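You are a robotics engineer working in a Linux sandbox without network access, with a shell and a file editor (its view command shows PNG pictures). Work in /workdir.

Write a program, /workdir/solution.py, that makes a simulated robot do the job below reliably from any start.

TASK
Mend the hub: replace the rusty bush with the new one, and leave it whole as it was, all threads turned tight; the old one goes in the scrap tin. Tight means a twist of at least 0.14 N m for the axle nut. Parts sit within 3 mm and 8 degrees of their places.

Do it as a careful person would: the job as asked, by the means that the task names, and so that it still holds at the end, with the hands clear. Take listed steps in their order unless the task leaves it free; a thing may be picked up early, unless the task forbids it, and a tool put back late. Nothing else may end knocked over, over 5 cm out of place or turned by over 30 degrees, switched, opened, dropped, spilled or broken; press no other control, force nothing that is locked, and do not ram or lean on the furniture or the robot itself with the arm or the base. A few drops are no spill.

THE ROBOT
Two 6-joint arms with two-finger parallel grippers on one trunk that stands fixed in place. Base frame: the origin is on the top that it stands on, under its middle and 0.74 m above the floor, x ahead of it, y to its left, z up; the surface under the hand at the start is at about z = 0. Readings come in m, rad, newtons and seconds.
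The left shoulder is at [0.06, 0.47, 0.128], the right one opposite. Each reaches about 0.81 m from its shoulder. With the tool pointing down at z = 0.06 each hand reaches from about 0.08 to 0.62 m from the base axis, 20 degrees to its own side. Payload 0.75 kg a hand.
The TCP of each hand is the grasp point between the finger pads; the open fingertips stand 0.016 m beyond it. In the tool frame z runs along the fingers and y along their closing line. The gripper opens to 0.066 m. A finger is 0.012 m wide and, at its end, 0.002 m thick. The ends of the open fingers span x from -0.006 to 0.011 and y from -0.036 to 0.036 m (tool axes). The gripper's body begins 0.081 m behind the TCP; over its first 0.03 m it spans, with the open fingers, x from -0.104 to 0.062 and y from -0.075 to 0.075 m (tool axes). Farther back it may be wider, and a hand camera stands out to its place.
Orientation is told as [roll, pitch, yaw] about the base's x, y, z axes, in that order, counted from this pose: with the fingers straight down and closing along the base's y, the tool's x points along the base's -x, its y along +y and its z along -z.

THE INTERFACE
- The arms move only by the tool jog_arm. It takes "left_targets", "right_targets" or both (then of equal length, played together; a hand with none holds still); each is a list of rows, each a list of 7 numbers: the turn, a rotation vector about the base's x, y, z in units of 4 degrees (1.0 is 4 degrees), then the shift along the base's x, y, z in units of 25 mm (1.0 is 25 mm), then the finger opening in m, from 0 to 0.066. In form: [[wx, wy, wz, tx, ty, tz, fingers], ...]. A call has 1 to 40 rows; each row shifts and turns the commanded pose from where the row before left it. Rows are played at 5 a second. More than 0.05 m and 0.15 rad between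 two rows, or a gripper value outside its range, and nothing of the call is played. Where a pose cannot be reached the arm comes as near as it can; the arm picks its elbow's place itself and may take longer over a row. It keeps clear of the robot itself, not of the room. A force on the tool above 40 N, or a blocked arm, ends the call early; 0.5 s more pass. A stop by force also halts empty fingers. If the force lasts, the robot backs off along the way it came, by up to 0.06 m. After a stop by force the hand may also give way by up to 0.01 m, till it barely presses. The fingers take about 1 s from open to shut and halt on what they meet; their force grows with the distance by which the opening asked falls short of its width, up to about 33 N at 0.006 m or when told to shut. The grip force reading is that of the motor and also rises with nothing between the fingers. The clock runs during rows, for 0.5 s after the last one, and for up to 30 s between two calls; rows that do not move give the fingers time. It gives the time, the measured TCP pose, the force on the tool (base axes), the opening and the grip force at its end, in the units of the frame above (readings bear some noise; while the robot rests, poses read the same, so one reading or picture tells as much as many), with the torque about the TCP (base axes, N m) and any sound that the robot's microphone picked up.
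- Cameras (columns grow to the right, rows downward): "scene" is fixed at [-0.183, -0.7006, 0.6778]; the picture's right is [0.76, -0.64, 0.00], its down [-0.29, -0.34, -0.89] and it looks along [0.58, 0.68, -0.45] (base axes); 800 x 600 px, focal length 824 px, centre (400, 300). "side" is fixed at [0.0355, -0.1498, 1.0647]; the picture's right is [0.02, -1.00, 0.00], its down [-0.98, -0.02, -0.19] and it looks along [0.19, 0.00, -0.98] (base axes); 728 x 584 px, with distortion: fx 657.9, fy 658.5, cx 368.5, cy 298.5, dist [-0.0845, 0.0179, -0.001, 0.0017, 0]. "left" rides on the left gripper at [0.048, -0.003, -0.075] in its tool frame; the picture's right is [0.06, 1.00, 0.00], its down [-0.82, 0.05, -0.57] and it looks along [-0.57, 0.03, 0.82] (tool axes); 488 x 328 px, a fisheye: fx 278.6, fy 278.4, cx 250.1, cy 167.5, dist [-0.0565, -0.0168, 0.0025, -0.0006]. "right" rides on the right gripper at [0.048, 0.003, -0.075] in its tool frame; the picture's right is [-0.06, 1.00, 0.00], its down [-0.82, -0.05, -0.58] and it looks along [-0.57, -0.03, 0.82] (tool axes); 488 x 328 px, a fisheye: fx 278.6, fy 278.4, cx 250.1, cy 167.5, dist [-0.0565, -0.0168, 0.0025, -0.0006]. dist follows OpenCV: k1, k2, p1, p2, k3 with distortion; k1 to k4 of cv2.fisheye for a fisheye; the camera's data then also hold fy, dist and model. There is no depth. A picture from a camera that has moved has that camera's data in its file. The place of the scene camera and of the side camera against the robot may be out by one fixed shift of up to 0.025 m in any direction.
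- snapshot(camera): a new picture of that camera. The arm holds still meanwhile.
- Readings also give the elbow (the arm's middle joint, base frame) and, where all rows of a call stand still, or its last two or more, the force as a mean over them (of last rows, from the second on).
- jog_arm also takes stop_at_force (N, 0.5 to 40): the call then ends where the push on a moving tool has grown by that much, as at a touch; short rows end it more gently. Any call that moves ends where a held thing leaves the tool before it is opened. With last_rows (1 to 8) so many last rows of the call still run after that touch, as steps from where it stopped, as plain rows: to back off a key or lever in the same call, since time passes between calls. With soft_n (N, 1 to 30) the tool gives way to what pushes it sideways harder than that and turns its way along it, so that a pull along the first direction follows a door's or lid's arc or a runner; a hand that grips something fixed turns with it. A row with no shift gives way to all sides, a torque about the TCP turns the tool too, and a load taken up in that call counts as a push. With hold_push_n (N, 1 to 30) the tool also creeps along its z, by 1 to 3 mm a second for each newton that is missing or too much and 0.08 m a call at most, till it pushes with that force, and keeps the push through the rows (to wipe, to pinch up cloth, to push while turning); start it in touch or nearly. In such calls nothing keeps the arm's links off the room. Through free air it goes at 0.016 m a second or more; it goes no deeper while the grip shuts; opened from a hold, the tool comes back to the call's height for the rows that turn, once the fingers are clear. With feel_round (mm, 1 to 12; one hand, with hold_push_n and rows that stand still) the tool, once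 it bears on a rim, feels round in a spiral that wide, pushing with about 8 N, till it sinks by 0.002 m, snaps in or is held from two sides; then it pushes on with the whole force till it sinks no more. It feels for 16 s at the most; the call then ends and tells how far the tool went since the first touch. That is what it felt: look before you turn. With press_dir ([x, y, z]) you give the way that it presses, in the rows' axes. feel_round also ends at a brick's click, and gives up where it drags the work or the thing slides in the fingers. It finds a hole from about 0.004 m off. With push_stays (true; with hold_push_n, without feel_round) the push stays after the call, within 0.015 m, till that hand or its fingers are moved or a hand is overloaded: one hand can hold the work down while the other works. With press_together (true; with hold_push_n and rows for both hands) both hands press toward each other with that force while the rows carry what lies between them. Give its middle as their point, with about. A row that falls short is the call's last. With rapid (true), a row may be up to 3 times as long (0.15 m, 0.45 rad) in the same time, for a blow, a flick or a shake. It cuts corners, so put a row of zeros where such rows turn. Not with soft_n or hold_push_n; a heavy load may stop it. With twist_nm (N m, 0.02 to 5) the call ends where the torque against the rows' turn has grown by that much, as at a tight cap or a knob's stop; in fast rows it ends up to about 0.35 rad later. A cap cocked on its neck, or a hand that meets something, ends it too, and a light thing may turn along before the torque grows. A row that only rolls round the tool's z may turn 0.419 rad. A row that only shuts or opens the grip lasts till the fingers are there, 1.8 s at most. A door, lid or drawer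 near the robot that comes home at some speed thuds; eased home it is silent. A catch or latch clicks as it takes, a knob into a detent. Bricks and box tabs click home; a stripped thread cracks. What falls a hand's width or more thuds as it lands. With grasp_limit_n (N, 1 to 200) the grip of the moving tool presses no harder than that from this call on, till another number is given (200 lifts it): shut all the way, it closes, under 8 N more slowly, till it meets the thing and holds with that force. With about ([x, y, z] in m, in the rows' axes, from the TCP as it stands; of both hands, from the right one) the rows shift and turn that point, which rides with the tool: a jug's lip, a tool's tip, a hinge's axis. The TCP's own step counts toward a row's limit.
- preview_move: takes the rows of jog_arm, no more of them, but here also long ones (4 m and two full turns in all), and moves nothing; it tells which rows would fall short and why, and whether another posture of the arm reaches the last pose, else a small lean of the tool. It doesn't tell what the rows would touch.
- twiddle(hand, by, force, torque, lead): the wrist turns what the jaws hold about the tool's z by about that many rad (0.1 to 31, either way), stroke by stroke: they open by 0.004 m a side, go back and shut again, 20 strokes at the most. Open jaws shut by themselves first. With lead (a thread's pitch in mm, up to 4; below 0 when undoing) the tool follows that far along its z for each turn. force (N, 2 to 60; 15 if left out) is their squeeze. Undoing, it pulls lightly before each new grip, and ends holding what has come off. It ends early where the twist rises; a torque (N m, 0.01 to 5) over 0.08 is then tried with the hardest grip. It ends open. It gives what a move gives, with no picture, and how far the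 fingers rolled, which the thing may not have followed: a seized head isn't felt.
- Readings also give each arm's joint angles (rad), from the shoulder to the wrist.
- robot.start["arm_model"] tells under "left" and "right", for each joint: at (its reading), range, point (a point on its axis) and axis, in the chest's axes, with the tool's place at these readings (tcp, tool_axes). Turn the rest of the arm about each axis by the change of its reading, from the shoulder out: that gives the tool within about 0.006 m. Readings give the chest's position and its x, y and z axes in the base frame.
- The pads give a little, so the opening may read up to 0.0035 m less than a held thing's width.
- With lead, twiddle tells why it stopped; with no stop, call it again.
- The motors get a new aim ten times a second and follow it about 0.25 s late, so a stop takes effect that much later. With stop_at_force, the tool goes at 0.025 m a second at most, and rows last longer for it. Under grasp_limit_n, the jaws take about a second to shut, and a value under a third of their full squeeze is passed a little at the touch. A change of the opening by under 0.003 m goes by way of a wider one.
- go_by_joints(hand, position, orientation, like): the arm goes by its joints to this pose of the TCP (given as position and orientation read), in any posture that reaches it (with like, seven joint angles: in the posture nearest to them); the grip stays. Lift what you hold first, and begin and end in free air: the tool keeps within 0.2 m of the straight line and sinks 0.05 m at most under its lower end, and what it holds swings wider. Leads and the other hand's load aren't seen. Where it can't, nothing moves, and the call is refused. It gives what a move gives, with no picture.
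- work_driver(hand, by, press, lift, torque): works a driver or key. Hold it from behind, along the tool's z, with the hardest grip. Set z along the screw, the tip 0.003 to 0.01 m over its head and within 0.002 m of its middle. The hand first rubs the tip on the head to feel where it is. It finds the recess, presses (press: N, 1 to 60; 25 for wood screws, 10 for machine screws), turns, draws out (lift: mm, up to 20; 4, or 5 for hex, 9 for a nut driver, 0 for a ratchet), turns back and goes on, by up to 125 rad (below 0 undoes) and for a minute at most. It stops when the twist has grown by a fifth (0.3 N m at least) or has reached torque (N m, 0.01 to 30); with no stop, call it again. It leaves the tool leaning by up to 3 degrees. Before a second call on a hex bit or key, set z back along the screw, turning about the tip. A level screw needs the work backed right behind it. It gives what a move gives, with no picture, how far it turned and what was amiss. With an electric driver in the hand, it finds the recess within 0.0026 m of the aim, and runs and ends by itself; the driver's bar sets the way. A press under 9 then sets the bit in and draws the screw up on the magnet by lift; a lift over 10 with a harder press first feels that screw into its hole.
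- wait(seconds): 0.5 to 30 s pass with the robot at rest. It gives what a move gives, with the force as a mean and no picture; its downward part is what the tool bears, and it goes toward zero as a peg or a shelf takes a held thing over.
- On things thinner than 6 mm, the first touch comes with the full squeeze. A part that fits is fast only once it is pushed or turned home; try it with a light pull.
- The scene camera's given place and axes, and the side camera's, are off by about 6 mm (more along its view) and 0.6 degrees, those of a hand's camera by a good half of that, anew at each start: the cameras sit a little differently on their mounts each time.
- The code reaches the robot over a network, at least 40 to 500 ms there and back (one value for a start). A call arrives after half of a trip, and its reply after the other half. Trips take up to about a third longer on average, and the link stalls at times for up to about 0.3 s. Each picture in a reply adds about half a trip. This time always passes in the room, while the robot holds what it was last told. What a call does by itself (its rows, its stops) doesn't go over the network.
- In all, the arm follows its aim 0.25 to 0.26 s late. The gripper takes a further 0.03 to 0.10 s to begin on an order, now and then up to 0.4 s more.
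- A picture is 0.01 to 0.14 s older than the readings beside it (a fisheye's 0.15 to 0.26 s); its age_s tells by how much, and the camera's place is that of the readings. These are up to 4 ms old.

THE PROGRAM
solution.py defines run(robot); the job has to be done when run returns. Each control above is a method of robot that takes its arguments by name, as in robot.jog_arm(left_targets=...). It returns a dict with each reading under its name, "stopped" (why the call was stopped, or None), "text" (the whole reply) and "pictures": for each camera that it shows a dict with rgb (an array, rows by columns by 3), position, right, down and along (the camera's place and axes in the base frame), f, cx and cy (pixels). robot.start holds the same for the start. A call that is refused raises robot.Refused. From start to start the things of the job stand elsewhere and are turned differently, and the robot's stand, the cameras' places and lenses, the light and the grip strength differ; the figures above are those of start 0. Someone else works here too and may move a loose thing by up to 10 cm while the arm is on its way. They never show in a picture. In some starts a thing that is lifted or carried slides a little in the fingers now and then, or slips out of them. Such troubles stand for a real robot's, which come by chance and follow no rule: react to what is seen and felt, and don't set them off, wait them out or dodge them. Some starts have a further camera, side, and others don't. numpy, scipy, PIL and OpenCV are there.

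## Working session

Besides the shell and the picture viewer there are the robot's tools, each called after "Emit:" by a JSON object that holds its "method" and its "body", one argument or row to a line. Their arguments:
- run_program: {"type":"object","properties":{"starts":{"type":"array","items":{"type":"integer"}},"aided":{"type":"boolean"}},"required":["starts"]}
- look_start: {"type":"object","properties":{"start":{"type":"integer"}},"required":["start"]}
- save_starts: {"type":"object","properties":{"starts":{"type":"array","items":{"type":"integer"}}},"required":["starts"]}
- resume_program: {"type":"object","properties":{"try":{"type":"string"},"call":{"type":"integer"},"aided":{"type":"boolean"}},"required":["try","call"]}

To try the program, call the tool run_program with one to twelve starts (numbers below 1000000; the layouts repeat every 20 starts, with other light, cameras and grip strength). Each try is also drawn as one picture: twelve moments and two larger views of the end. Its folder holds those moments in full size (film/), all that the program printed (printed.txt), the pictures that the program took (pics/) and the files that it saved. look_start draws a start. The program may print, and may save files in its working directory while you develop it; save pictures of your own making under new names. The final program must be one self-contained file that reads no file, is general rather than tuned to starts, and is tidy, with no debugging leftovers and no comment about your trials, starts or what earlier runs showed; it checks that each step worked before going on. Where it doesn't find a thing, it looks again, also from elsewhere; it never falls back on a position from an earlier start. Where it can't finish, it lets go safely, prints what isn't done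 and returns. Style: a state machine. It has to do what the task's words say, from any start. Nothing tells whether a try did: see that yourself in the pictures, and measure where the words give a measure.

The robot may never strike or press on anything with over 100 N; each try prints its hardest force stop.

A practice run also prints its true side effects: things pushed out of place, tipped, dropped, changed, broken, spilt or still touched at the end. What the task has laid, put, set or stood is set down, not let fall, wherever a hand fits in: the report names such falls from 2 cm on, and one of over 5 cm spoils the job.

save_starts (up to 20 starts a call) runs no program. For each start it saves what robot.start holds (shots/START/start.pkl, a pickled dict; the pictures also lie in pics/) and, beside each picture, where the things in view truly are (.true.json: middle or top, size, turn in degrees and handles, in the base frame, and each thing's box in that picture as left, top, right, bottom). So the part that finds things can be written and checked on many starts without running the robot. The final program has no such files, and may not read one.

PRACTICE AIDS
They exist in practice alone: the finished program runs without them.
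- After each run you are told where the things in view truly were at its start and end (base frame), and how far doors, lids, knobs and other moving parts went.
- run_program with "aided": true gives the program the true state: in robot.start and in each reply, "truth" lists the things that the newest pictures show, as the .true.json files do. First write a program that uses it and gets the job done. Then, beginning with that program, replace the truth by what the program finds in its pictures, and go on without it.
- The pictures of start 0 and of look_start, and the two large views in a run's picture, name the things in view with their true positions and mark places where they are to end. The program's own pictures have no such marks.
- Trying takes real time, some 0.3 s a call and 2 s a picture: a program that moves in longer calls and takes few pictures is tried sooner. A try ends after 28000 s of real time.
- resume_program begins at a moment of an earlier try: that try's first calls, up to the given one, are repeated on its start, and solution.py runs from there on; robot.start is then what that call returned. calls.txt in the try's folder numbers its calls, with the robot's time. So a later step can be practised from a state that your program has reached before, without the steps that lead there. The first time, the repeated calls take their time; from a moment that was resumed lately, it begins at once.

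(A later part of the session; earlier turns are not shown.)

Emit:
{"method": "run_program", "body": {
  "starts": [13]
}}

```text
start 13: the program ran to its end; ended at 258 s after 113 calls; force stops 0; side effects: none; picture: runs/031_start13/film.png
truly, at the start (base frame, m): rear wheel hub middle [0.321, 0.059, 0.083], turned -94.0 degrees; bush middle [0.256, 0.188, 0.024], turned 72.0 degrees; gold sprocket middle [0.321, 0.059, 0.105], turned -94.0 degrees; axle spacer middle [0.321, 0.059, 0.132], turned -94.0 degrees; axle nut middle [0.321, 0.059, 0.144], turned -94.0 degrees; tin top [0.349, 0.226, 0.016], turned 104.0 degrees; scrap tin middle [0.349, 0.226, 0.027], turned 104.0 degrees; grey job board middle [0.345, 0.027, 0.01], turned -89.0 degrees; orange t-shirt middle [0.458, 0.447, 0.044], its own corners (two of the hem, then the upper outer ends) [[0.552, 0.455, 0.003], [0.448, 0.429, 0.002], [0.539, 0.576, 0.012], [0.527, 0.388, 0.001]], the middle of its top edge [0.348, 0.479, 0.005], 12% lying open; rear hub leaflet middle [0.609, 0.025, 0.133], turned -90.0 degrees
truly, at the end (base frame, m): rear wheel hub middle [0.321, 0.059, 0.083], turned -94.0 degrees; bush middle [0.256, 0.188, 0.024], turned 72.0 degrees; gold sprocket middle [0.321, 0.059, 0.105], turned -94.0 degrees; axle spacer middle [0.321, 0.059, 0.132], turned -94.0 degrees; axle nut middle [0.321, 0.059, 0.144], turned -96.0 degrees; tin top [0.349, 0.226, 0.016], turned 104.0 degrees; grey job board middle [0.345, 0.027, 0.01], turned -89.0 degrees; scrap tin middle [0.349, 0.226, 0.027], turned 104.0 degrees; brake pad carton middle [0.285, -0.48, 0.011], turned -90.0 degrees; spark plug carton middle [0.215, -0.48, 0.012], turned -90.0 degrees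; fork seal carton middle [0.368, -0.48, 0.01], turned -90.0 degrees; rear hub leaflet middle [0.609, 0.025, 0.133], turned -90.0 degrees; green flat box left back ear middle [0.264, -0.59, 0.002], turned to 0.0 degrees (shut 90.0, open 0.0); green flat box left side middle [0.158, -0.589, 0.002], turned to 0.0 degrees (shut 90.0, open 0.0); green flat box left lid wing middle [0.368, -0.6, 0.002], turned to 0.0 degrees (shut 90.0, open 0.0); green flat box left front ear middle [0.051, -0.589, 0.002], turned to -0.0 degrees (shut 90.0, open 0.0)
truly, parts that move: green flat box left back ear turns from 90 (shut) to 0 (open) degrees: 0 at the start, 0 to 0 on the way, 0 at the end; green flat box left lid wing turns from 90 (shut) to 0 (open) degrees: 0 at the start, 0 to 0 on the way, 0 at the end; green flat box left side turns from 90 (shut) to 0 (open) degrees: 0 at the start, 0 to 0 on the way, 0 at the end; green flat box back wall turns from 90 (shut) to 0 (open) degrees: -0 at the start, -0 to -0 on the way, -0 at the end; green flat box lid turns from 90 (shut) to 0 (open) degrees: 0 at the start, 0 to 0 on the way, 0 at the end; green flat box left front ear turns from 90 (shut) to 0 (open) degrees: -0 at the start, -0 to -0 on the way, -0 at the end
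     [-0.3 -1.4 -1.8] [0.2 0.1 0.1]
     [-0.2 -0.2 -2.4] [0.1 0.1 0.1]
before [ 1.1  4.9 -1.   0.6 -0.4  2.5]
  sag [ -0.5 -18.9 -12.1  -0.2   2.7  -0.7] aim-read [ 1.6 -1.2 14. ] [-1.4 -0.9 -0.2]
  stopped True [-0.   0.  -0.1] [-0.   0.  -1.5] old aim - read [ 1.6 -1.2 14.1] [-1.5 -0.9  1.2]
  then [ 0.1 -0.1 -0.3] [-0.   0.  -0.4]
     [ 1.3 -2.   8.5] [-0.9 -0.5  1. ]
     [ 1.6 -2.3  8.2] [-1.  -0.7  0.8]
after twist [ -0.1  -3.2 -22.6  -0.2   6.1  15.6]
     [ 1.4 -0.7 -6. ] [0.5 0.5 0.1]
     [ 0.6 -0.8 -0.6] [ 0.   0.1 -0.1]
reset [-1.8 10.  -5.3  2.1  1.9 -1.2]
  sag [  0.3 -18.1 -13.   -1.7   4.1   2.3] aim-read [ 1.2 -1.  12.9] [-1.3 -1.   0.2]
  stopped True [-0.  -0.1  0.1] [ 0.1 -0.1 -1.2] old aim - read [ 1.2 -1.  12.9] [-1.4 -0.8  1.4]
  then [ 0.2 -0.3 -0.1] [ 0.  -0.2 -0.6]
     [ 0.4 -1.2 10.2] [-1.  -0.6  0.9]
     [ 0.6 -1.5 10.8] [-1.1 -0.7  0.7]
after twist [  0.9  -9.3 -19.9  -0.9   7.7  15.5]
     [ 0.5  0.  -3.3] [0.2 0.3 0.2]
     [ 0.4 -0.4  1.1] [-0.1  0.   0.2]
reset [-1.2  3.6 -2.2  1.6  1.   2.8]
  stopped True [ 0.7  0.8 -3.6] [ 0.1  0.1 -0.1] old aim - read [-1.  -0.3 14. ] [-1.4 -0.9 -0. ]
     [ 0.9 -1.4 10.6] [-1.  -0.6  0.2]
     [-0.2 -1.9 10.4] [-1.  -0.6 -0.2]
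after force [  0.9  -6.8 -23.9   0.9  10.8   0.9]
     [ 0.2  0.5 -1.4] [0.2 0.1 0.1]
     [ 0.7 -0.3  0.7] [-0.1 -0.1  0.1]
reset [-0.9  1.3 -1.  -0.1  0.7  0.6]
  stopped True [-0.8  1.  -3.9] [ 0.3  0.2 -0. ] old aim - read [ 0.3 -0.6 14.9] [-1.5 -0.9  0. ]
     [ 1.5 -1.7 10.1] [-0.9 -0.6  0.1]
     [ 0.9 -1.1 13.7] [-1.2 -0.8  0.1]
after force [ -0.5  -7.  -28.2  -0.2  13.6   0.8]
     [-0.4  0.2 -3.4] [0.2 0.3 0.1]
     [-0.  -0.3 -0.4] [-0.   0.1  0.1]
reset [-0.5  1.9  3.3  2.  -2.   1.3]
```

```bash
cd /workdir; ls; wc -l src/*.py; cat build.sh; cat src/a_base.py src/d_arm.py
```

```text
build.sh
cam.py
e.py
e_survey.py
ed.py
geo.py
lib0.py
mont.py
old
pics
plot.py
runs
shots
solution.py
src
start0
t.py
t2.py
t3.py
t4.py
t5.py
t6.py
tl.py
v
x_cal.py
x_t.py
  127 src/a_base.py
  144 src/b_cam.py
  257 src/c_models.py
  256 src/c_parts.py
  224 src/d_arm.py
   85 src/dev.py
  140 src/e_bench.py
  330 src/f_hands.py
  264 src/g_job.py
 1827 total
cd /workdir
cat src/[a-g]_*.py src/dev.py > solution.py
[ -n "$1" ] && echo "RESUME = $1" >> solution.py
[ -n "$2" ] && cat $2 >> solution.py
python3 -c "import solution"
from functools import cached_property

import cv2
import numpy as np
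from scipy.optimize import least_squares
from scipy.spatial.transform import Rotation

MM = 1e-3
DEG = np.pi / 180
UP = np.array([0.0, 0.0, 1.0])
FINGERS_DOWN = np.diag([-1.0, 1.0, -1.0])
OPEN = 0.066
TIP = 0.016
HOVER = 0.007
ROLL = 2.75
LINE = 2
SURE = 0.6
PITCH = 0.00125


def unit(v):
    return v / (np.linalg.norm(v, axis=-1, keepdims=True) + 1e-12)


def turn(vector):
    return cv2.Rodrigues(np.asarray(vector, float))[0]


def turn_vector(R):
    return Rotation.from_matrix(R).as_rotvec()


def about_z(angle):
    return turn(UP * angle)


def wrap(angle, period=2 * np.pi):
    return (angle + period / 2) % period - period / 2


def heading(v):
    return float(np.arctan2(v[1], v[0]))


def toward(angle):
    return np.array([np.cos(angle), np.sin(angle), 0.0])


def at_height(p, z):
    return np.array([p[0], p[1], z])


def apart(a, b):
    return float(np.hypot(a[0] - b[0], a[1] - b[1]))


def tool_axes(yaw, lean=0.0):
    """Tool axes with the camera looking toward yaw and the fingers leaning that way."""
    return about_z(yaw) @ turn([0, -lean, 0]) @ FINGERS_DOWN


class Setback(Exception):
    """A step did not work out."""


class Kinematics:
    """The six moving joints of one arm, from the model that the robot gives."""

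    def __init__(self, start, name):
        model = start['arm_model'][name]
        chest, axes = np.array(start['chest position']), np.array(start['chest axes']).T
        self.used = [i for i, (lo, hi) in enumerate(model['range']) if hi > lo]
        self.at = np.array(model['at'])[self.used]
        self.points = np.array(model['point'])[self.used] @ axes.T + chest
        self.axes = unit(np.array(model['axis'])[self.used] @ axes.T)
        self.tcp = axes @ model['tcp'] + chest
        self.tool = axes @ Rotation.from_matrix(np.array(model['tool_axes']).T).as_matrix()
        self.shoulder, elbow, wrist = self.points[[1, 2, 4]]
        upper, fore = elbow - self.shoulder, wrist - elbow
        self.hand = np.linalg.norm(self.tcp - wrist)
        self.span = np.linalg.norm(upper) + np.linalg.norm(fore)
        self.straight = self.at[2] - np.arctan2(np.cross(upper, fore) @ self.axes[2], upper @ fore)
        self.facing = heading(wrist - self.shoulder)
        self.roll_sign = np.sign(self.axes[5] @ self.tool[:, 2])
        self.low, self.high = (np.array(model['range'])[self.used] + [0.17, -0.17]).T
        self.low[2], self.low[4] = self.straight + 0.2, 0.3

    def forward(self, q):
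        """TCP, tool axes and Jacobian (shift over turn)."""
        R, t = np.eye(3), np.zeros(3)
        points, axes = [], []
        for point, axis, angle in zip(self.points, self.axes, q - self.at):
            points.append(R @ point + t)
            axes.append(R @ axis)
            R = R @ turn(axis * angle)
            t = points[-1] - R @ point
        p = R @ self.tcp + t
        return p, R @ self.tool, np.vstack([np.cross(axes, p - np.array(points)).T, np.array(axes).T])

    def error(self, q, p, R):
        now, axes, J = self.forward(q)
        return np.r_[p - now, turn_vector(R @ axes.T)], J

    def inverse(self, p, R, q=None):
        """The joints for a pose, near q or else with the elbow up; None if there are none."""
        if self.stretch(p, R) >= 1:
            return None
        fresh = q is None
        if fresh:
            swing = wrap(self.bearing(p - R[:, 2] * self.hand) - self.facing) * self.axes[0, 2]
            q = np.array([self.at[0] + swing, 0, 1.4, 0, 1.5, 0])
            q[5] = self.roll_sign * heading(self.forward(q)[1].T @ R[:, 0])
        for _ in range(60):
            error, J = self.error(q, p, R)
            if np.abs(error).max() < 1e-6:
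                return np.r_[q[:5], wrap(q[5])] if fresh else q
            step = np.linalg.solve(J.T @ J + 1e-7 * np.eye(6), J.T @ error)
            q = q + step * min(1.0, 0.25 / np.abs(step).max())
            q[2] = max(q[2], self.straight + 0.01)
        return None

    def stretch(self, p, R):
        """Distance from shoulder to wrist as a share of the straight arm."""
        return np.linalg.norm(p - R[:, 2] * self.hand - self.shoulder) / self.span

    def bearing(self, p):
        return heading(p - self.shoulder)


BODY = np.array([(x, y, z) for x in np.linspace(-0.11, 0.068, 15) for y in np.linspace(-0.08, 0.08, 13) for z in (-0.076, -0.111)]
                + [(x, y, z) for x, z in ((0.05, -0.068), (0.066, -0.06), (0.08, -0.08)) for y in np.linspace(-0.021, 0.021, 5)])


def hand_points(opening):
    """Points on the fingers, the gripper's body and its camera, in tool axes."""
    fingers = [(x, side * (opening / 2 + y), TIP - h) for h in np.linspace(0, 0.09, 16) for side in (-1, 1)
               for x in np.linspace(-0.002 - 0.29 * h, 0.009 + 0.21 * h, 6) for y in (0.065 * h, 0.002 + 0.39 * h)]
    return np.vstack([fingers, BODY])


class Arm:
    """One arm. Poses given to it and told by it are true ones: its readings, corrected by what its camera sees.

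    Each joint sags under the arm's weight and sticks within a band round its command. The arm keeps track of the
    commanded pose (aim) and leads each joint by its sag, by its friction and by a bias that it learns as it moves.
    """

    FRICTION = np.array([0.002, 0.0115, 0.006, 0.003, 0.003, 0.003])

    def __init__(self, rig, name):
        self.rig, self.name = rig, name
        self.kin = Kinematics(rig.state, name)
        self.side = np.sign(self.kin.shoulder[1])
        self.home = Fit([0.28, 0.4 * self.side, 0.25], tool_axes(0))
        self.offsets, self.shift, self.bias = np.zeros(6), np.zeros(3), np.zeros(6)
        self.opening = OPEN
        self.aim = self.read()
        self.part = self.hold = None
        self.update()
        view = View(rig.state['pictures'][name])
        self.mount = fit_mount(view, self.aim.inverse() @ Fit(view.p, view.R), self.gap)

    def value(self, key):
        return self.rig.state[self.name + '_' + key]

    def read(self):
        return Fit(self.value('position'), Rotation.from_euler('xyz', self.value('orientation')).as_matrix() @ FINGERS_DOWN)

    def update(self):
        """Joints and true pose from the newest readings."""
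        q, read = np.array(self.value('joint angles'))[self.kin.used], self.read()
        error, J = self.kin.error(q, read.p, read.R)
        weighted = J.T * [30, 30, 30, 1, 1, 1]
        self.q = q + np.linalg.solve(weighted @ J + np.eye(6), weighted @ error)
        self.tool = self.pose(self.q)
        self.gap = self.value('finger_gap')

    def pose(self, q):
        p, R, _ = self.kin.forward(q + self.offsets)
        return Fit(p + self.shift, R)

    def joints(self, pose, near=None):
        """The joint readings for a true pose; None if it is out of reach."""
        q = self.kin.inverse(pose.p - self.shift, pose.R, None if near is None else near + self.offsets)
        if q is not None and np.all((q - self.offsets > self.kin.low) & (q - self.offsets < self.kin.high)):
            return q - self.offsets
        return None

    def stretch(self, pose):
        return self.kin.stretch(pose.p - self.shift, pose.R)

    def within_reach(self, pose, stretch=0.975):
        """The pose, leaning outward about its fingertips as far as it takes to reach it."""
        axis = np.cross(toward(self.kin.bearing(pose.p)), UP)
        tip = pose.place(UP * TIP)
        for lean in np.arange(0, 45, 0.5) * DEG:
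            R = turn(axis * lean) @ pose.R
            leaning = Fit(tip - R[:, 2] * TIP, R)
            if self.stretch(leaning) <= stretch:
                break
        return leaning

    def points(self):
        """Points on the hand and on what it holds, in tool axes."""
        if self.part:
            return np.vstack([hand_points(self.part.width), self.hold.place(self.part.hull())])
        return hand_points(self.opening)

    def look(self):
        """A new picture, with the camera where it truly is as far as known, and the fingers masked."""
        view = View(self.rig.call('snapshot', camera=self.name)['pictures'][self.name])
        self.register(view)
        view.clear &= ~finger_mask(view, self.tool, self.gap)
        return view

    def register(self, view):
        camera = self.tool @ self.mount
        view.p, view.R = camera.p, camera.R

    def correct(self, seen, true):
        """Take over the correction under which a thing seen at one pose lies at its true pose."""
        tool = true @ seen.inverse() @ self.tool
        for _ in range(3):
            error, J = self.kin.error(self.q + self.offsets, tool.p, tool.R)
            spread = J[3:].T * np.array([1, 1, 0.3, 1, 1, 1])[:, None]
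            self.offsets = self.offsets + spread @ np.linalg.solve(J[3:] @ spread, error[3:])
        self.shift = tool.p - self.kin.forward(self.q + self.offsets)[0]
        self.update()

    def play(self, poses, **options):
        """Command these poses (as read, not corrected) one row after the other; tells whether all were played."""
        for first in range(0, len(poses), 40):
            chain = [self.aim] + poses[first:first + 40]
            rows = [np.r_[turn_vector(b.R @ a.R.T) / (4 * DEG), (b.p - a.p) / 0.025, self.opening].tolist()
                    for a, b in zip(chain, chain[1:])]
            reply = self.rig.call('jog_arm', **{self.name + '_targets': rows}, **options)
            short = bool(reply['stopped']) or 'out of reach' in reply['text']
            self.aim = self.read() if short else chain[-1]
            if self.part and not self.holds(self.part):
                raise Setback(f'the {self.part.name} slipped out')
            if short:
                return False
        return True

    def holds(self, part):
        return self.gap > part.width - 0.005

    def go_home(self):
        """Go by the joints, which makes the commanded pose known."""
        angles = Rotation.from_matrix(self.home.R @ FINGERS_DOWN).as_euler('xyz')
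        self.rig.call('go_by_joints', hand=self.name, position=self.home.p.tolist(), orientation=angles.tolist())
        self.aim = self.home

    def sag(self, q):
        p, R, _ = self.kin.forward(q)
        return np.array([0, 0.0025 - 0.043 * apart(p - 0.12 * R[:, 2], self.kin.shoulder), -0.008, 0, 0, 0]) + self.bias

    def slack(self):
        """How far the shoulder's friction can keep the tool from its height."""
        return self.FRICTION[1] * apart(self.tool.p, self.kin.shoulder)

    def follow(self, path, free=True):
        """Run through these joint readings, each joint led by its friction, and leave each in the middle of its band."""
        steps = np.diff(np.vstack([self.q, path]), axis=0)
        leads = np.sign(steps) * (np.abs(steps).sum(0) > 0.001) * self.FRICTION
        commands = [(self.q, leads[0]), *zip(path, leads)] + [(path[-1], leads[-1])] * 2 + [(path[-1], 0)]
        if not self.play([Fit(*self.kin.forward(q + self.sag(q) + lead)[:2]) for q, lead in commands]) and free:
            raise Setback(f'the {self.name} arm was stopped')
        if free:
            self.bias = np.clip(self.bias + 0.3 * (path[-1] - self.q) * (leads[-1] != 0), -0.03, 0.03)

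    def line(self, q, pose, speed):
        """Joint readings along the straight line from q to a pose, about speed apart."""
        goal = self.joints(pose)
        if goal is None:
            raise Setback(f'the {self.name} arm cannot reach {np.round(pose.p, 3)}')
        first, swing = self.pose(q).p, np.abs(goal - q)
        count = int(max(np.linalg.norm(pose.p - first) / speed, swing.sum() / 0.2, swing.max() / 0.1)) + 1
        path = []
        for share in np.arange(1, count + 1) / count:
            between = q + (goal - q) * share
            straight = self.joints(Fit(first + (pose.p - first) * share, self.pose(between).R), between)
            path.append(between if straight is None else straight)
        return path

    def move(self, *poses, speed=0.025, free=True):
        path = [self.q]
        for pose in poses:
            path += self.line(path[-1], pose, speed)
        self.follow(np.array(path[1:]), free)

    def nudge(self, pose):
        """A small correction that leaves the stiff shoulder alone and lets the tool tip a little instead."""
        error, J = self.kin.error(self.q + self.offsets, pose.p - self.shift, pose.R)
        weight = np.array([1, 1, 1, 0.03, 0.03, 0.05])
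        J[:, 1] = 0
        self.follow((self.q + np.linalg.lstsq(J * weight[:, None], error * weight, rcond=1e-6)[0])[None])

    def rise(self, height):
        self.move(self.within_reach(self.tool.shifted(UP * height)), speed=0.01, free=False)

    def near(self, pose, within):
        return (apart(self.tool.p, pose.p) < within and abs(self.tool.p[2] - pose.p[2]) < 1.5 * within
                and np.linalg.norm(turn_vector(pose.R @ self.tool.R.T)) < 1.5 * DEG)

    def settle(self, pose, within=0.8 * MM, tries=5):
        for _ in range(tries):
            if self.near(pose, within):
                return
            if self.near(pose, 2.5 * MM):
                self.nudge(pose)
            else:
                self.move(pose, speed=0.015)

    @property
    def rolled(self):
        """The last joint's angle, anticlockwise from above."""
        return -self.kin.roll_sign * self.q[5]

    @property
    def twist(self):
        """The torque with which the tool turns its hold clockwise from above."""
        return -float(self.read().R[:, 2] @ self.value('torque'))

    def roll(self, angle, step=0.4, **options):
        """Turn the last joint alone, anticlockwise from above; tells whether it went all the way."""
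        count = int(abs(angle) / step) + 1
        return self.play([Fit(self.aim.p, self.aim.R @ about_z(-angle * k / count)) for k in range(1, count + 1)], **options)

    def fingers(self, opening):
        self.opening = float(np.clip(opening, 0, OPEN))
        self.play([self.aim] * 2)


class Rig:
    """The robot with its newest readings."""

    def __init__(self, robot):
        self.robot = robot
        self.state = dict(robot.start)
        self.left, self.right = Arm(self, 'left'), Arm(self, 'right')

    def call(self, control, **arguments):
        try:
            reply = getattr(self.robot, control)(**arguments)
        except self.robot.Refused as refusal:
            raise Setback(f'{control} was refused: {refusal}') from refusal
        self.state.update(reply)
        self.left.update()
        self.right.update()
        return reply
```

```bash
cd /workdir; cat src/f_hands.py
```

```text
class Eyes(Bench):
    """Moving about and looking."""

    def __init__(self, robot):
        super().__init__()
        self.rig = Rig(robot)
        self.arms = self.left, self.right = self.rig.left, self.rig.right

    def nearest_arms(self, point):
        return sorted(self.arms, key=lambda arm: apart(arm.kin.shoulder, point))

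    def other(self, arm):
        return self.left if arm is self.right else self.right

    def send_home(self, arm):
        if apart(arm.tool.p, arm.home.p) > 0.06 or arm.tool.p[2] < arm.home.p[2] - 0.06:
            arm.move(*self.route(arm, arm.home))

    def travel(self, arm, goal):
        self.send_home(self.other(arm))
        if apart(arm.tool.p, goal.p) < 0.012 and np.linalg.norm(turn_vector(goal.R @ arm.tool.R.T)) < 0.2:
            arm.move(goal, speed=0.015)
        else:
            arm.move(*self.route(arm, goal))

    def look(self, arm):
        """A picture; it tells anew how a held part sits in the fingers, and then leaves that part out."""
        view = arm.look()
        part = arm.part
        if part:
            fit = part.in_hand(view, arm.tool, arm.hold)
            note('in hand', part.name, round(fit.share, 2), change(fit, arm.tool @ arm.hold))
            if fit.share > SURE - 0.1:
                arm.hold = arm.tool.inverse() @ fit
            arm.hold.share = fit.share
            view.cover((arm.tool @ arm.hold).place(part.hull()))
        return view

    def look_at(self, arm, point, distance):
        pose = self.viewpoint(arm, point, distance)
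        if not pose:
            raise Setback(f'the {arm.name} arm cannot look at {np.round(point, 2)}')
        self.travel(arm, pose)
        return self.look(arm)

    def sight_hub(self, arm, view, close=True):
        """Correct the arm, and the picture's place, by where the picture shows the hub."""
        radius = 0.006 if close else 0.025
        if self.sprocket.seated:
            true = self.hub
            seen = find_sprocket(view, true, radius, (2 if close else 6) * DEG, 12 * DEG)
        else:
            true = Fit(at_height(self.hub.p, BUSH_TOP), self.hub.R)
            empty = None if self.rusty.seated or self.bush.seated else self.socket
            shape = hub_shape(self.socket if self.rusty.seated else None, empty)
            seen = find_bare_hub(view, true, shape, radius, 0.008 if close else 0.04)
        note('hub', round(seen.share, 2), change(seen, true))
        if seen.share < SURE:
            if close:
                return self.sight_hub(arm, view, False)
            raise Setback('the hub does not show as it should')
        arm.correct(seen, true)
        arm.register(view)
        return view

    def look_at_hub(self, arm):
        return self.look_at(arm, at_height(self.hub.p, PLATE), 0.17)

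    def visit_hub(self, arm):
        return self.sight_hub(arm, self.look_at_hub(arm), close=False)

    def shows_seated(self, part, view):
        """Whether the picture shows the part on its seat."""
        seat = self.seat(part)
        if part is self.nut:
            fit = part.on_axle(view, seat.p)
            note('nut seated', round(fit.share, 2), change(fit, seat))
            return fit.share > 0.45
        fit = part.locate(view, seat, 0.004)
        note('seated', part.name, round(fit.share, 2), change(fit, seat), np.round((view.on_level(view.project(fit.p), seat.p[2]) - seat.p) * 1000, 1))
        if part is self.sprocket:
            return fit.share > SURE and abs(fit.p[2] - seat.p[2]) < 0.008 and abs(wrap(fit.yaw - seat.yaw)) < 6 * DEG
        return fit.share > 0.45 and apart(view.on_level(view.project(fit.p), seat.p[2]), seat.p) < 0.0035

    def recognise(self, part, view, guess, radius):
        """Whether the picture shows the part near the guess; notes its pose if so."""
        fit = part.locate(view, guess, radius)
        note('recognise', part.name, round(fit.share, 2), change(fit, guess))
        rivals = [other for other in (self.nut, self.spacer, self.bush) if other is not part and part is not self.sprocket]
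        if fit.share < SURE or any(other.locate(view, fit, 0.002).share > fit.share + 0.05 for other in rivals):
            return False
        part.pose = part.resting(fit)
        return True

    def confirm(self, part, guess):
        """Whether a close look at the guess shows the part. A lying one is looked at from an end."""
        for arm in self.nearest_arms(guess.p):
            ends = part.ends(guess) if guess.lies else [guess]
            for end in sorted(ends, key=lambda end: end.R[:, 2] @ toward(arm.kin.bearing(end.p))):
                way = (heading(-end.R[:, 2]), 20 * DEG) if end.lies else ()
                pose = self.viewpoint(arm, end.p, 0.13 + part.radius, *way)
                if pose:
                    self.travel(arm, pose)
                    return self.recognise(part, self.look(arm), end, 0.015)
        return False

    def sweep(self, centre, distance, arms=None):
        """Pictures of the bench with the points that they aim at: at centre, then farther and farther round it."""
        points = [np.array([x, y, BOARD / 2]) for x in (0.18, 0.36) for y in np.arange(-0.42, 0.43, 0.14)]
        points.sort(key=lambda p: apart(p, centre) + 0.2 * (p[1] * centre[1] < 0))
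        for point in [at_height(centre, BOARD / 2)] + points:
            arm = (arms or self.nearest_arms(point))[0]
            pose = self.viewpoint(arm, point, distance)
            if pose:
                self.travel(arm, pose)
                yield point, self.look(arm)

    def pick_out(self, part, view, level, centre, radius):
        """Whether one of the likely things in the picture turns out to be the part."""
        standing, lying = part.scan(view, level, centre, radius)
        note('scan', np.round(centre, 2), [(np.round(f.p, 3), round(float(f.share), 2)) for f in standing + lying])
        likely = [fit for fit in standing if fit.share > SURE - 0.05] + [fit for fit in lying if fit.share > 0.3]
        likely = [fit for fit in likely if self.overlap(part.middle(fit)[None] + UP * 0.004, 0, [part]) < 0]
        return any(self.confirm(part, fit) for fit in distinct(likely, 3, 0.025))

    def find_on_hub(self, part):
        """Whether a lost part turns up on its seat or elsewhere on the hub."""
        view = self.look_at_hub(self.nearest_arms(self.hub.p)[0])
        if self.shows_seated(part, view):
            part.pose, part.seated = self.seat(part), True
            return True
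        return self.pick_out(part, view, PLATE if self.sprocket.seated else HUB_TOP, self.hub.p, 0.07)

    def find(self, part):
        """Look for a loose part where it was, then farther and farther round there."""
        last = part.pose
        centre = last.p if last else self.hub.p + [-0.1, 0.16, 0]
        if not (last and self.confirm(part, last)
                or apart(centre, self.hub.p) < 0.1 and self.find_on_hub(part)
                or any(self.pick_out(part, view, BOARD / 2, point, 0.17) for point, view in self.sweep(centre, 0.25))):
            raise Setback(f'the {part.name} is nowhere to be seen')
        if part is self.sprocket and not part.seated and abs(wrap(part.pose.yaw - last.yaw)) > np.pi / 2:
            part.pose = part.pose.spun(np.pi)

    def find_tin(self, arm):
        for point, view in self.sweep(self.tin.p if self.tin else self.hub.p + [-0.03, 0.2, 0], 0.27, [arm]):
            tin = find_tin(view)
            if tin and apart(tin.p, point) > 0.015:
                tin = find_tin(self.look_at(arm, tin.p, 0.27))
            if tin:
                self.tin = tin
                note('tin', tin.p, round(tin.yaw / DEG))
                return
        raise Setback('the scrap tin is nowhere to be seen')

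    def choose_spot(self, arm, part, for_both=False):
        """Look for bare ground to park the part on, where this arm or both arms reach it."""
        centres = [self.hub.p + [x, y * arm.side, 0] for x, y in ((-0.06, 0.24), (-0.12, 0.1), (-0.06, 0.36))]
        for centre in centres * (not for_both) + [(0.19, 0.0)]:
            centre = at_height(centre, BOARD / 2)
            part.spot = self.free_spot(self.arms if for_both else [arm], part, self.look_at(arm, centre, 0.34), centre)
            note('spot', part.name, part.spot)
            if part.spot is not None:
                return
        raise Setback(f'there is no room to park the {part.name}')


class Hands(Eyes):
    """Taking and putting."""

    def close_in(self, arm, part, hold):
        """Bring the open fingers round the part, by sight."""
        arm.fingers(part.width + 0.02)
        grip = part.pose @ hold.inverse()
        over = UP * (part.summit(part.pose) + 0.008 - grip.place(UP * TIP)[2])
        self.travel(arm, grip.shifted(over))
        for _ in range(4):
            view = arm.look()
            if part.seated:
                self.sight_hub(arm, view)
            elif not self.recognise(part, view, part.pose, 0.012):
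                raise Setback(f'the {part.name} is no longer where it was')
            grip = part.pose @ hold.inverse()
            if arm.near(grip.shifted(over), 3 * MM):
                break
            arm.move(grip.shifted(over), speed=0.015)
        arm.move(grip, speed=0.006)
        arm.settle(grip, 1 * MM, 3)

    def shut_on(self, arm, part):
        arm.fingers(0)
        if not -0.0035 < arm.gap - part.width < (0.0035 if part.pose.lies else 0.001):
            raise Setback(f'the fingers did not shut on the {part.name}')

    def lift(self, arm, part):
        """Lift the gripped part clear; tells whether it came."""
        grip = arm.tool
        arm.part, arm.hold = part, grip.inverse() @ part.pose
        arm.hold.p[1] = 0
        for height in (0.008, self.lift_height(part)):
            arm.move(grip.shifted(UP * height), speed=0.006, free=False)
            if arm.tool.p[2] < grip.p[2] + height - 0.006:
                arm.move(grip, speed=0.006, free=False)
                arm.part = None
                return False
        part.seated = False
        self.look(arm)
        return True

    def grab(self, arm, part, hold):
        if part.seated or part is self.sprocket and part.pose.p[2] < HUB_TOP:
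            self.visit_hub(arm)
        self.close_in(arm, part, hold)
        self.shut_on(arm, part)
        if not self.lift(arm, part):
            raise Setback(f'the {part.name} does not come')

    def stand_up(self, part):
        """Take a lying part with the hand leaning one way, and put it down with the hand leaning the other way."""
        for arm in self.nearest_arms(part.pose.p):
            hold = self.lying_hold(arm, part)
            if hold:
                self.choose_spot(arm, part)
                self.grab(arm, part, hold)
                return self.park(arm)
        raise Setback(f'no arm can take the lying {part.name}')

    def pass_over(self, arm, part):
        """Have this arm bring the part within reach of the other."""
        hold = self.hold(arm, part, False)
        if not hold:
            raise Setback(f'no arm can take the {part.name}')
        self.choose_spot(arm, part, for_both=True)
        self.grab(arm, part, hold)
        self.park(arm)

    def take(self, part, arms, for_hub=False):
        """Take the part with that of these arms which has to lean least, and tell which."""
        for _ in range(4):
            if part.pose.lies:
                self.stand_up(part)
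                continue
            ways = [(arm, hold) for arm in arms for hold in [self.hold(arm, part, for_hub)] if hold]
            if not ways:
                self.pass_over(self.other(arms[0]), part)
                continue
            arm, hold = max(ways, key=lambda way: round(way[1].tilt, 2))
            if part.pose.p[2] < HUB_TOP:
                part.spot = part.pose.p - UP * part.height
            self.grab(arm, part, hold)
            return arm
        raise Setback(f'the {part.name} does not get into a good place for taking')

    def lower(self, arm, goal, beyond):
        """Go straight down till something bears the hand, or so far beyond the goal; tells the height over the goal."""
        slack = arm.slack()
        for height in np.arange(arm.tool.p[2] - goal.p[2], -beyond - 2 * slack, -0.6 * slack)[1:]:
            arm.move(goal.shifted(UP * height), speed=0.005, free=False)
            if arm.tool.p[2] - goal.p[2] - height > slack:
                break
        arm.move(arm.tool.shifted(UP * 0.001), free=False)
        note('lowered', change(arm.tool, goal))
        return arm.tool.p[2] - goal.p[2]

    def let_go(self, arm):
        part = arm.part
        part.pose = part.resting(arm.tool @ arm.hold)
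        arm.part = None
        arm.fingers(part.width + 0.016)
        arm.rise(part.summit(part.pose) + 0.012 - arm.tool.place(UP * TIP)[2])

    def hover(self, arm, spot, height):
        """Bring the held part so high over the spot, and look."""
        self.travel(arm, (self.putting(arm, spot) @ arm.hold.inverse()).shifted(UP * height))
        return self.look(arm)

    def set_down(self, arm, spot):
        self.hover(arm, spot, 0.022)
        if abs(self.lower(arm, self.putting(arm, spot) @ arm.hold.inverse(), 0.02)) > 0.019:
            raise Setback(f'the {arm.part.name} found no footing')
        self.let_go(arm)

    def park(self, arm):
        part = arm.part
        self.set_down(arm, part.spot)
        if not self.recognise(part, arm.look(), part.pose, 0.012):
            self.find(part)

    def line_up(self, arm, pose, over):
        """Bring the held part over this pose on the hub, by sight; tells the tool's pose that puts it there."""
        for _ in range(4):
            view = self.look(arm)
            if arm.hold.share <= SURE - 0.1:
                raise Setback(f'the {arm.part.name} does not sit well in the fingers')
            if arm.part is not self.sprocket:
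                self.sight_hub(arm, view)
            goal = pose @ arm.hold.inverse()
            if arm.near(goal.shifted(over), 1.5 * MM):
                break
            arm.settle(goal.shifted(over), tries=2)
        arm.settle(goal.shifted(over))
        return goal

    def insert(self, arm):
        """Put the held part on its seat and let go. Where it stands up on an edge, try a little aside or turned."""
        part = arm.part
        over = UP * part.rise(self.seat(part))
        seat = aim = self.spin(arm, part, self.seat(part), arm.hold, part.spins(), over[2])
        if not seat:
            raise Setback(f'the {part.name} is held the wrong way for its seat')
        self.travel(arm, (seat @ arm.hold.inverse()).shifted(over))
        for attempt, way in enumerate((0, 3, 1, 4, 2, 5, 0)):
            goal = self.line_up(arm, aim, over)
            height = self.lower(arm, goal, 0.004)
            if height < 0.007 and part is not self.sprocket:
                self.sight_hub(arm, self.look(arm))
                height = (arm.tool @ arm.hold).p[2] - seat.p[2]
                note('seen height', round(height * 1000, 1))
            if height < 0.005:
                self.let_go(arm)
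                part.pose, part.seated = seat, True
                return
            arm.move(goal.shifted(over), speed=0.008, free=False)
            if part is self.sprocket and height < 0.03:
                aim = Fit(aim.p, seat.R).spun((-1) ** attempt * (attempt // 2 + 1) * 3 * DEG)
            else:
                aim = seat.shifted(0.003 * toward(way * np.pi / 3))
        raise Setback(f'the {part.name} does not go onto its seat')
```

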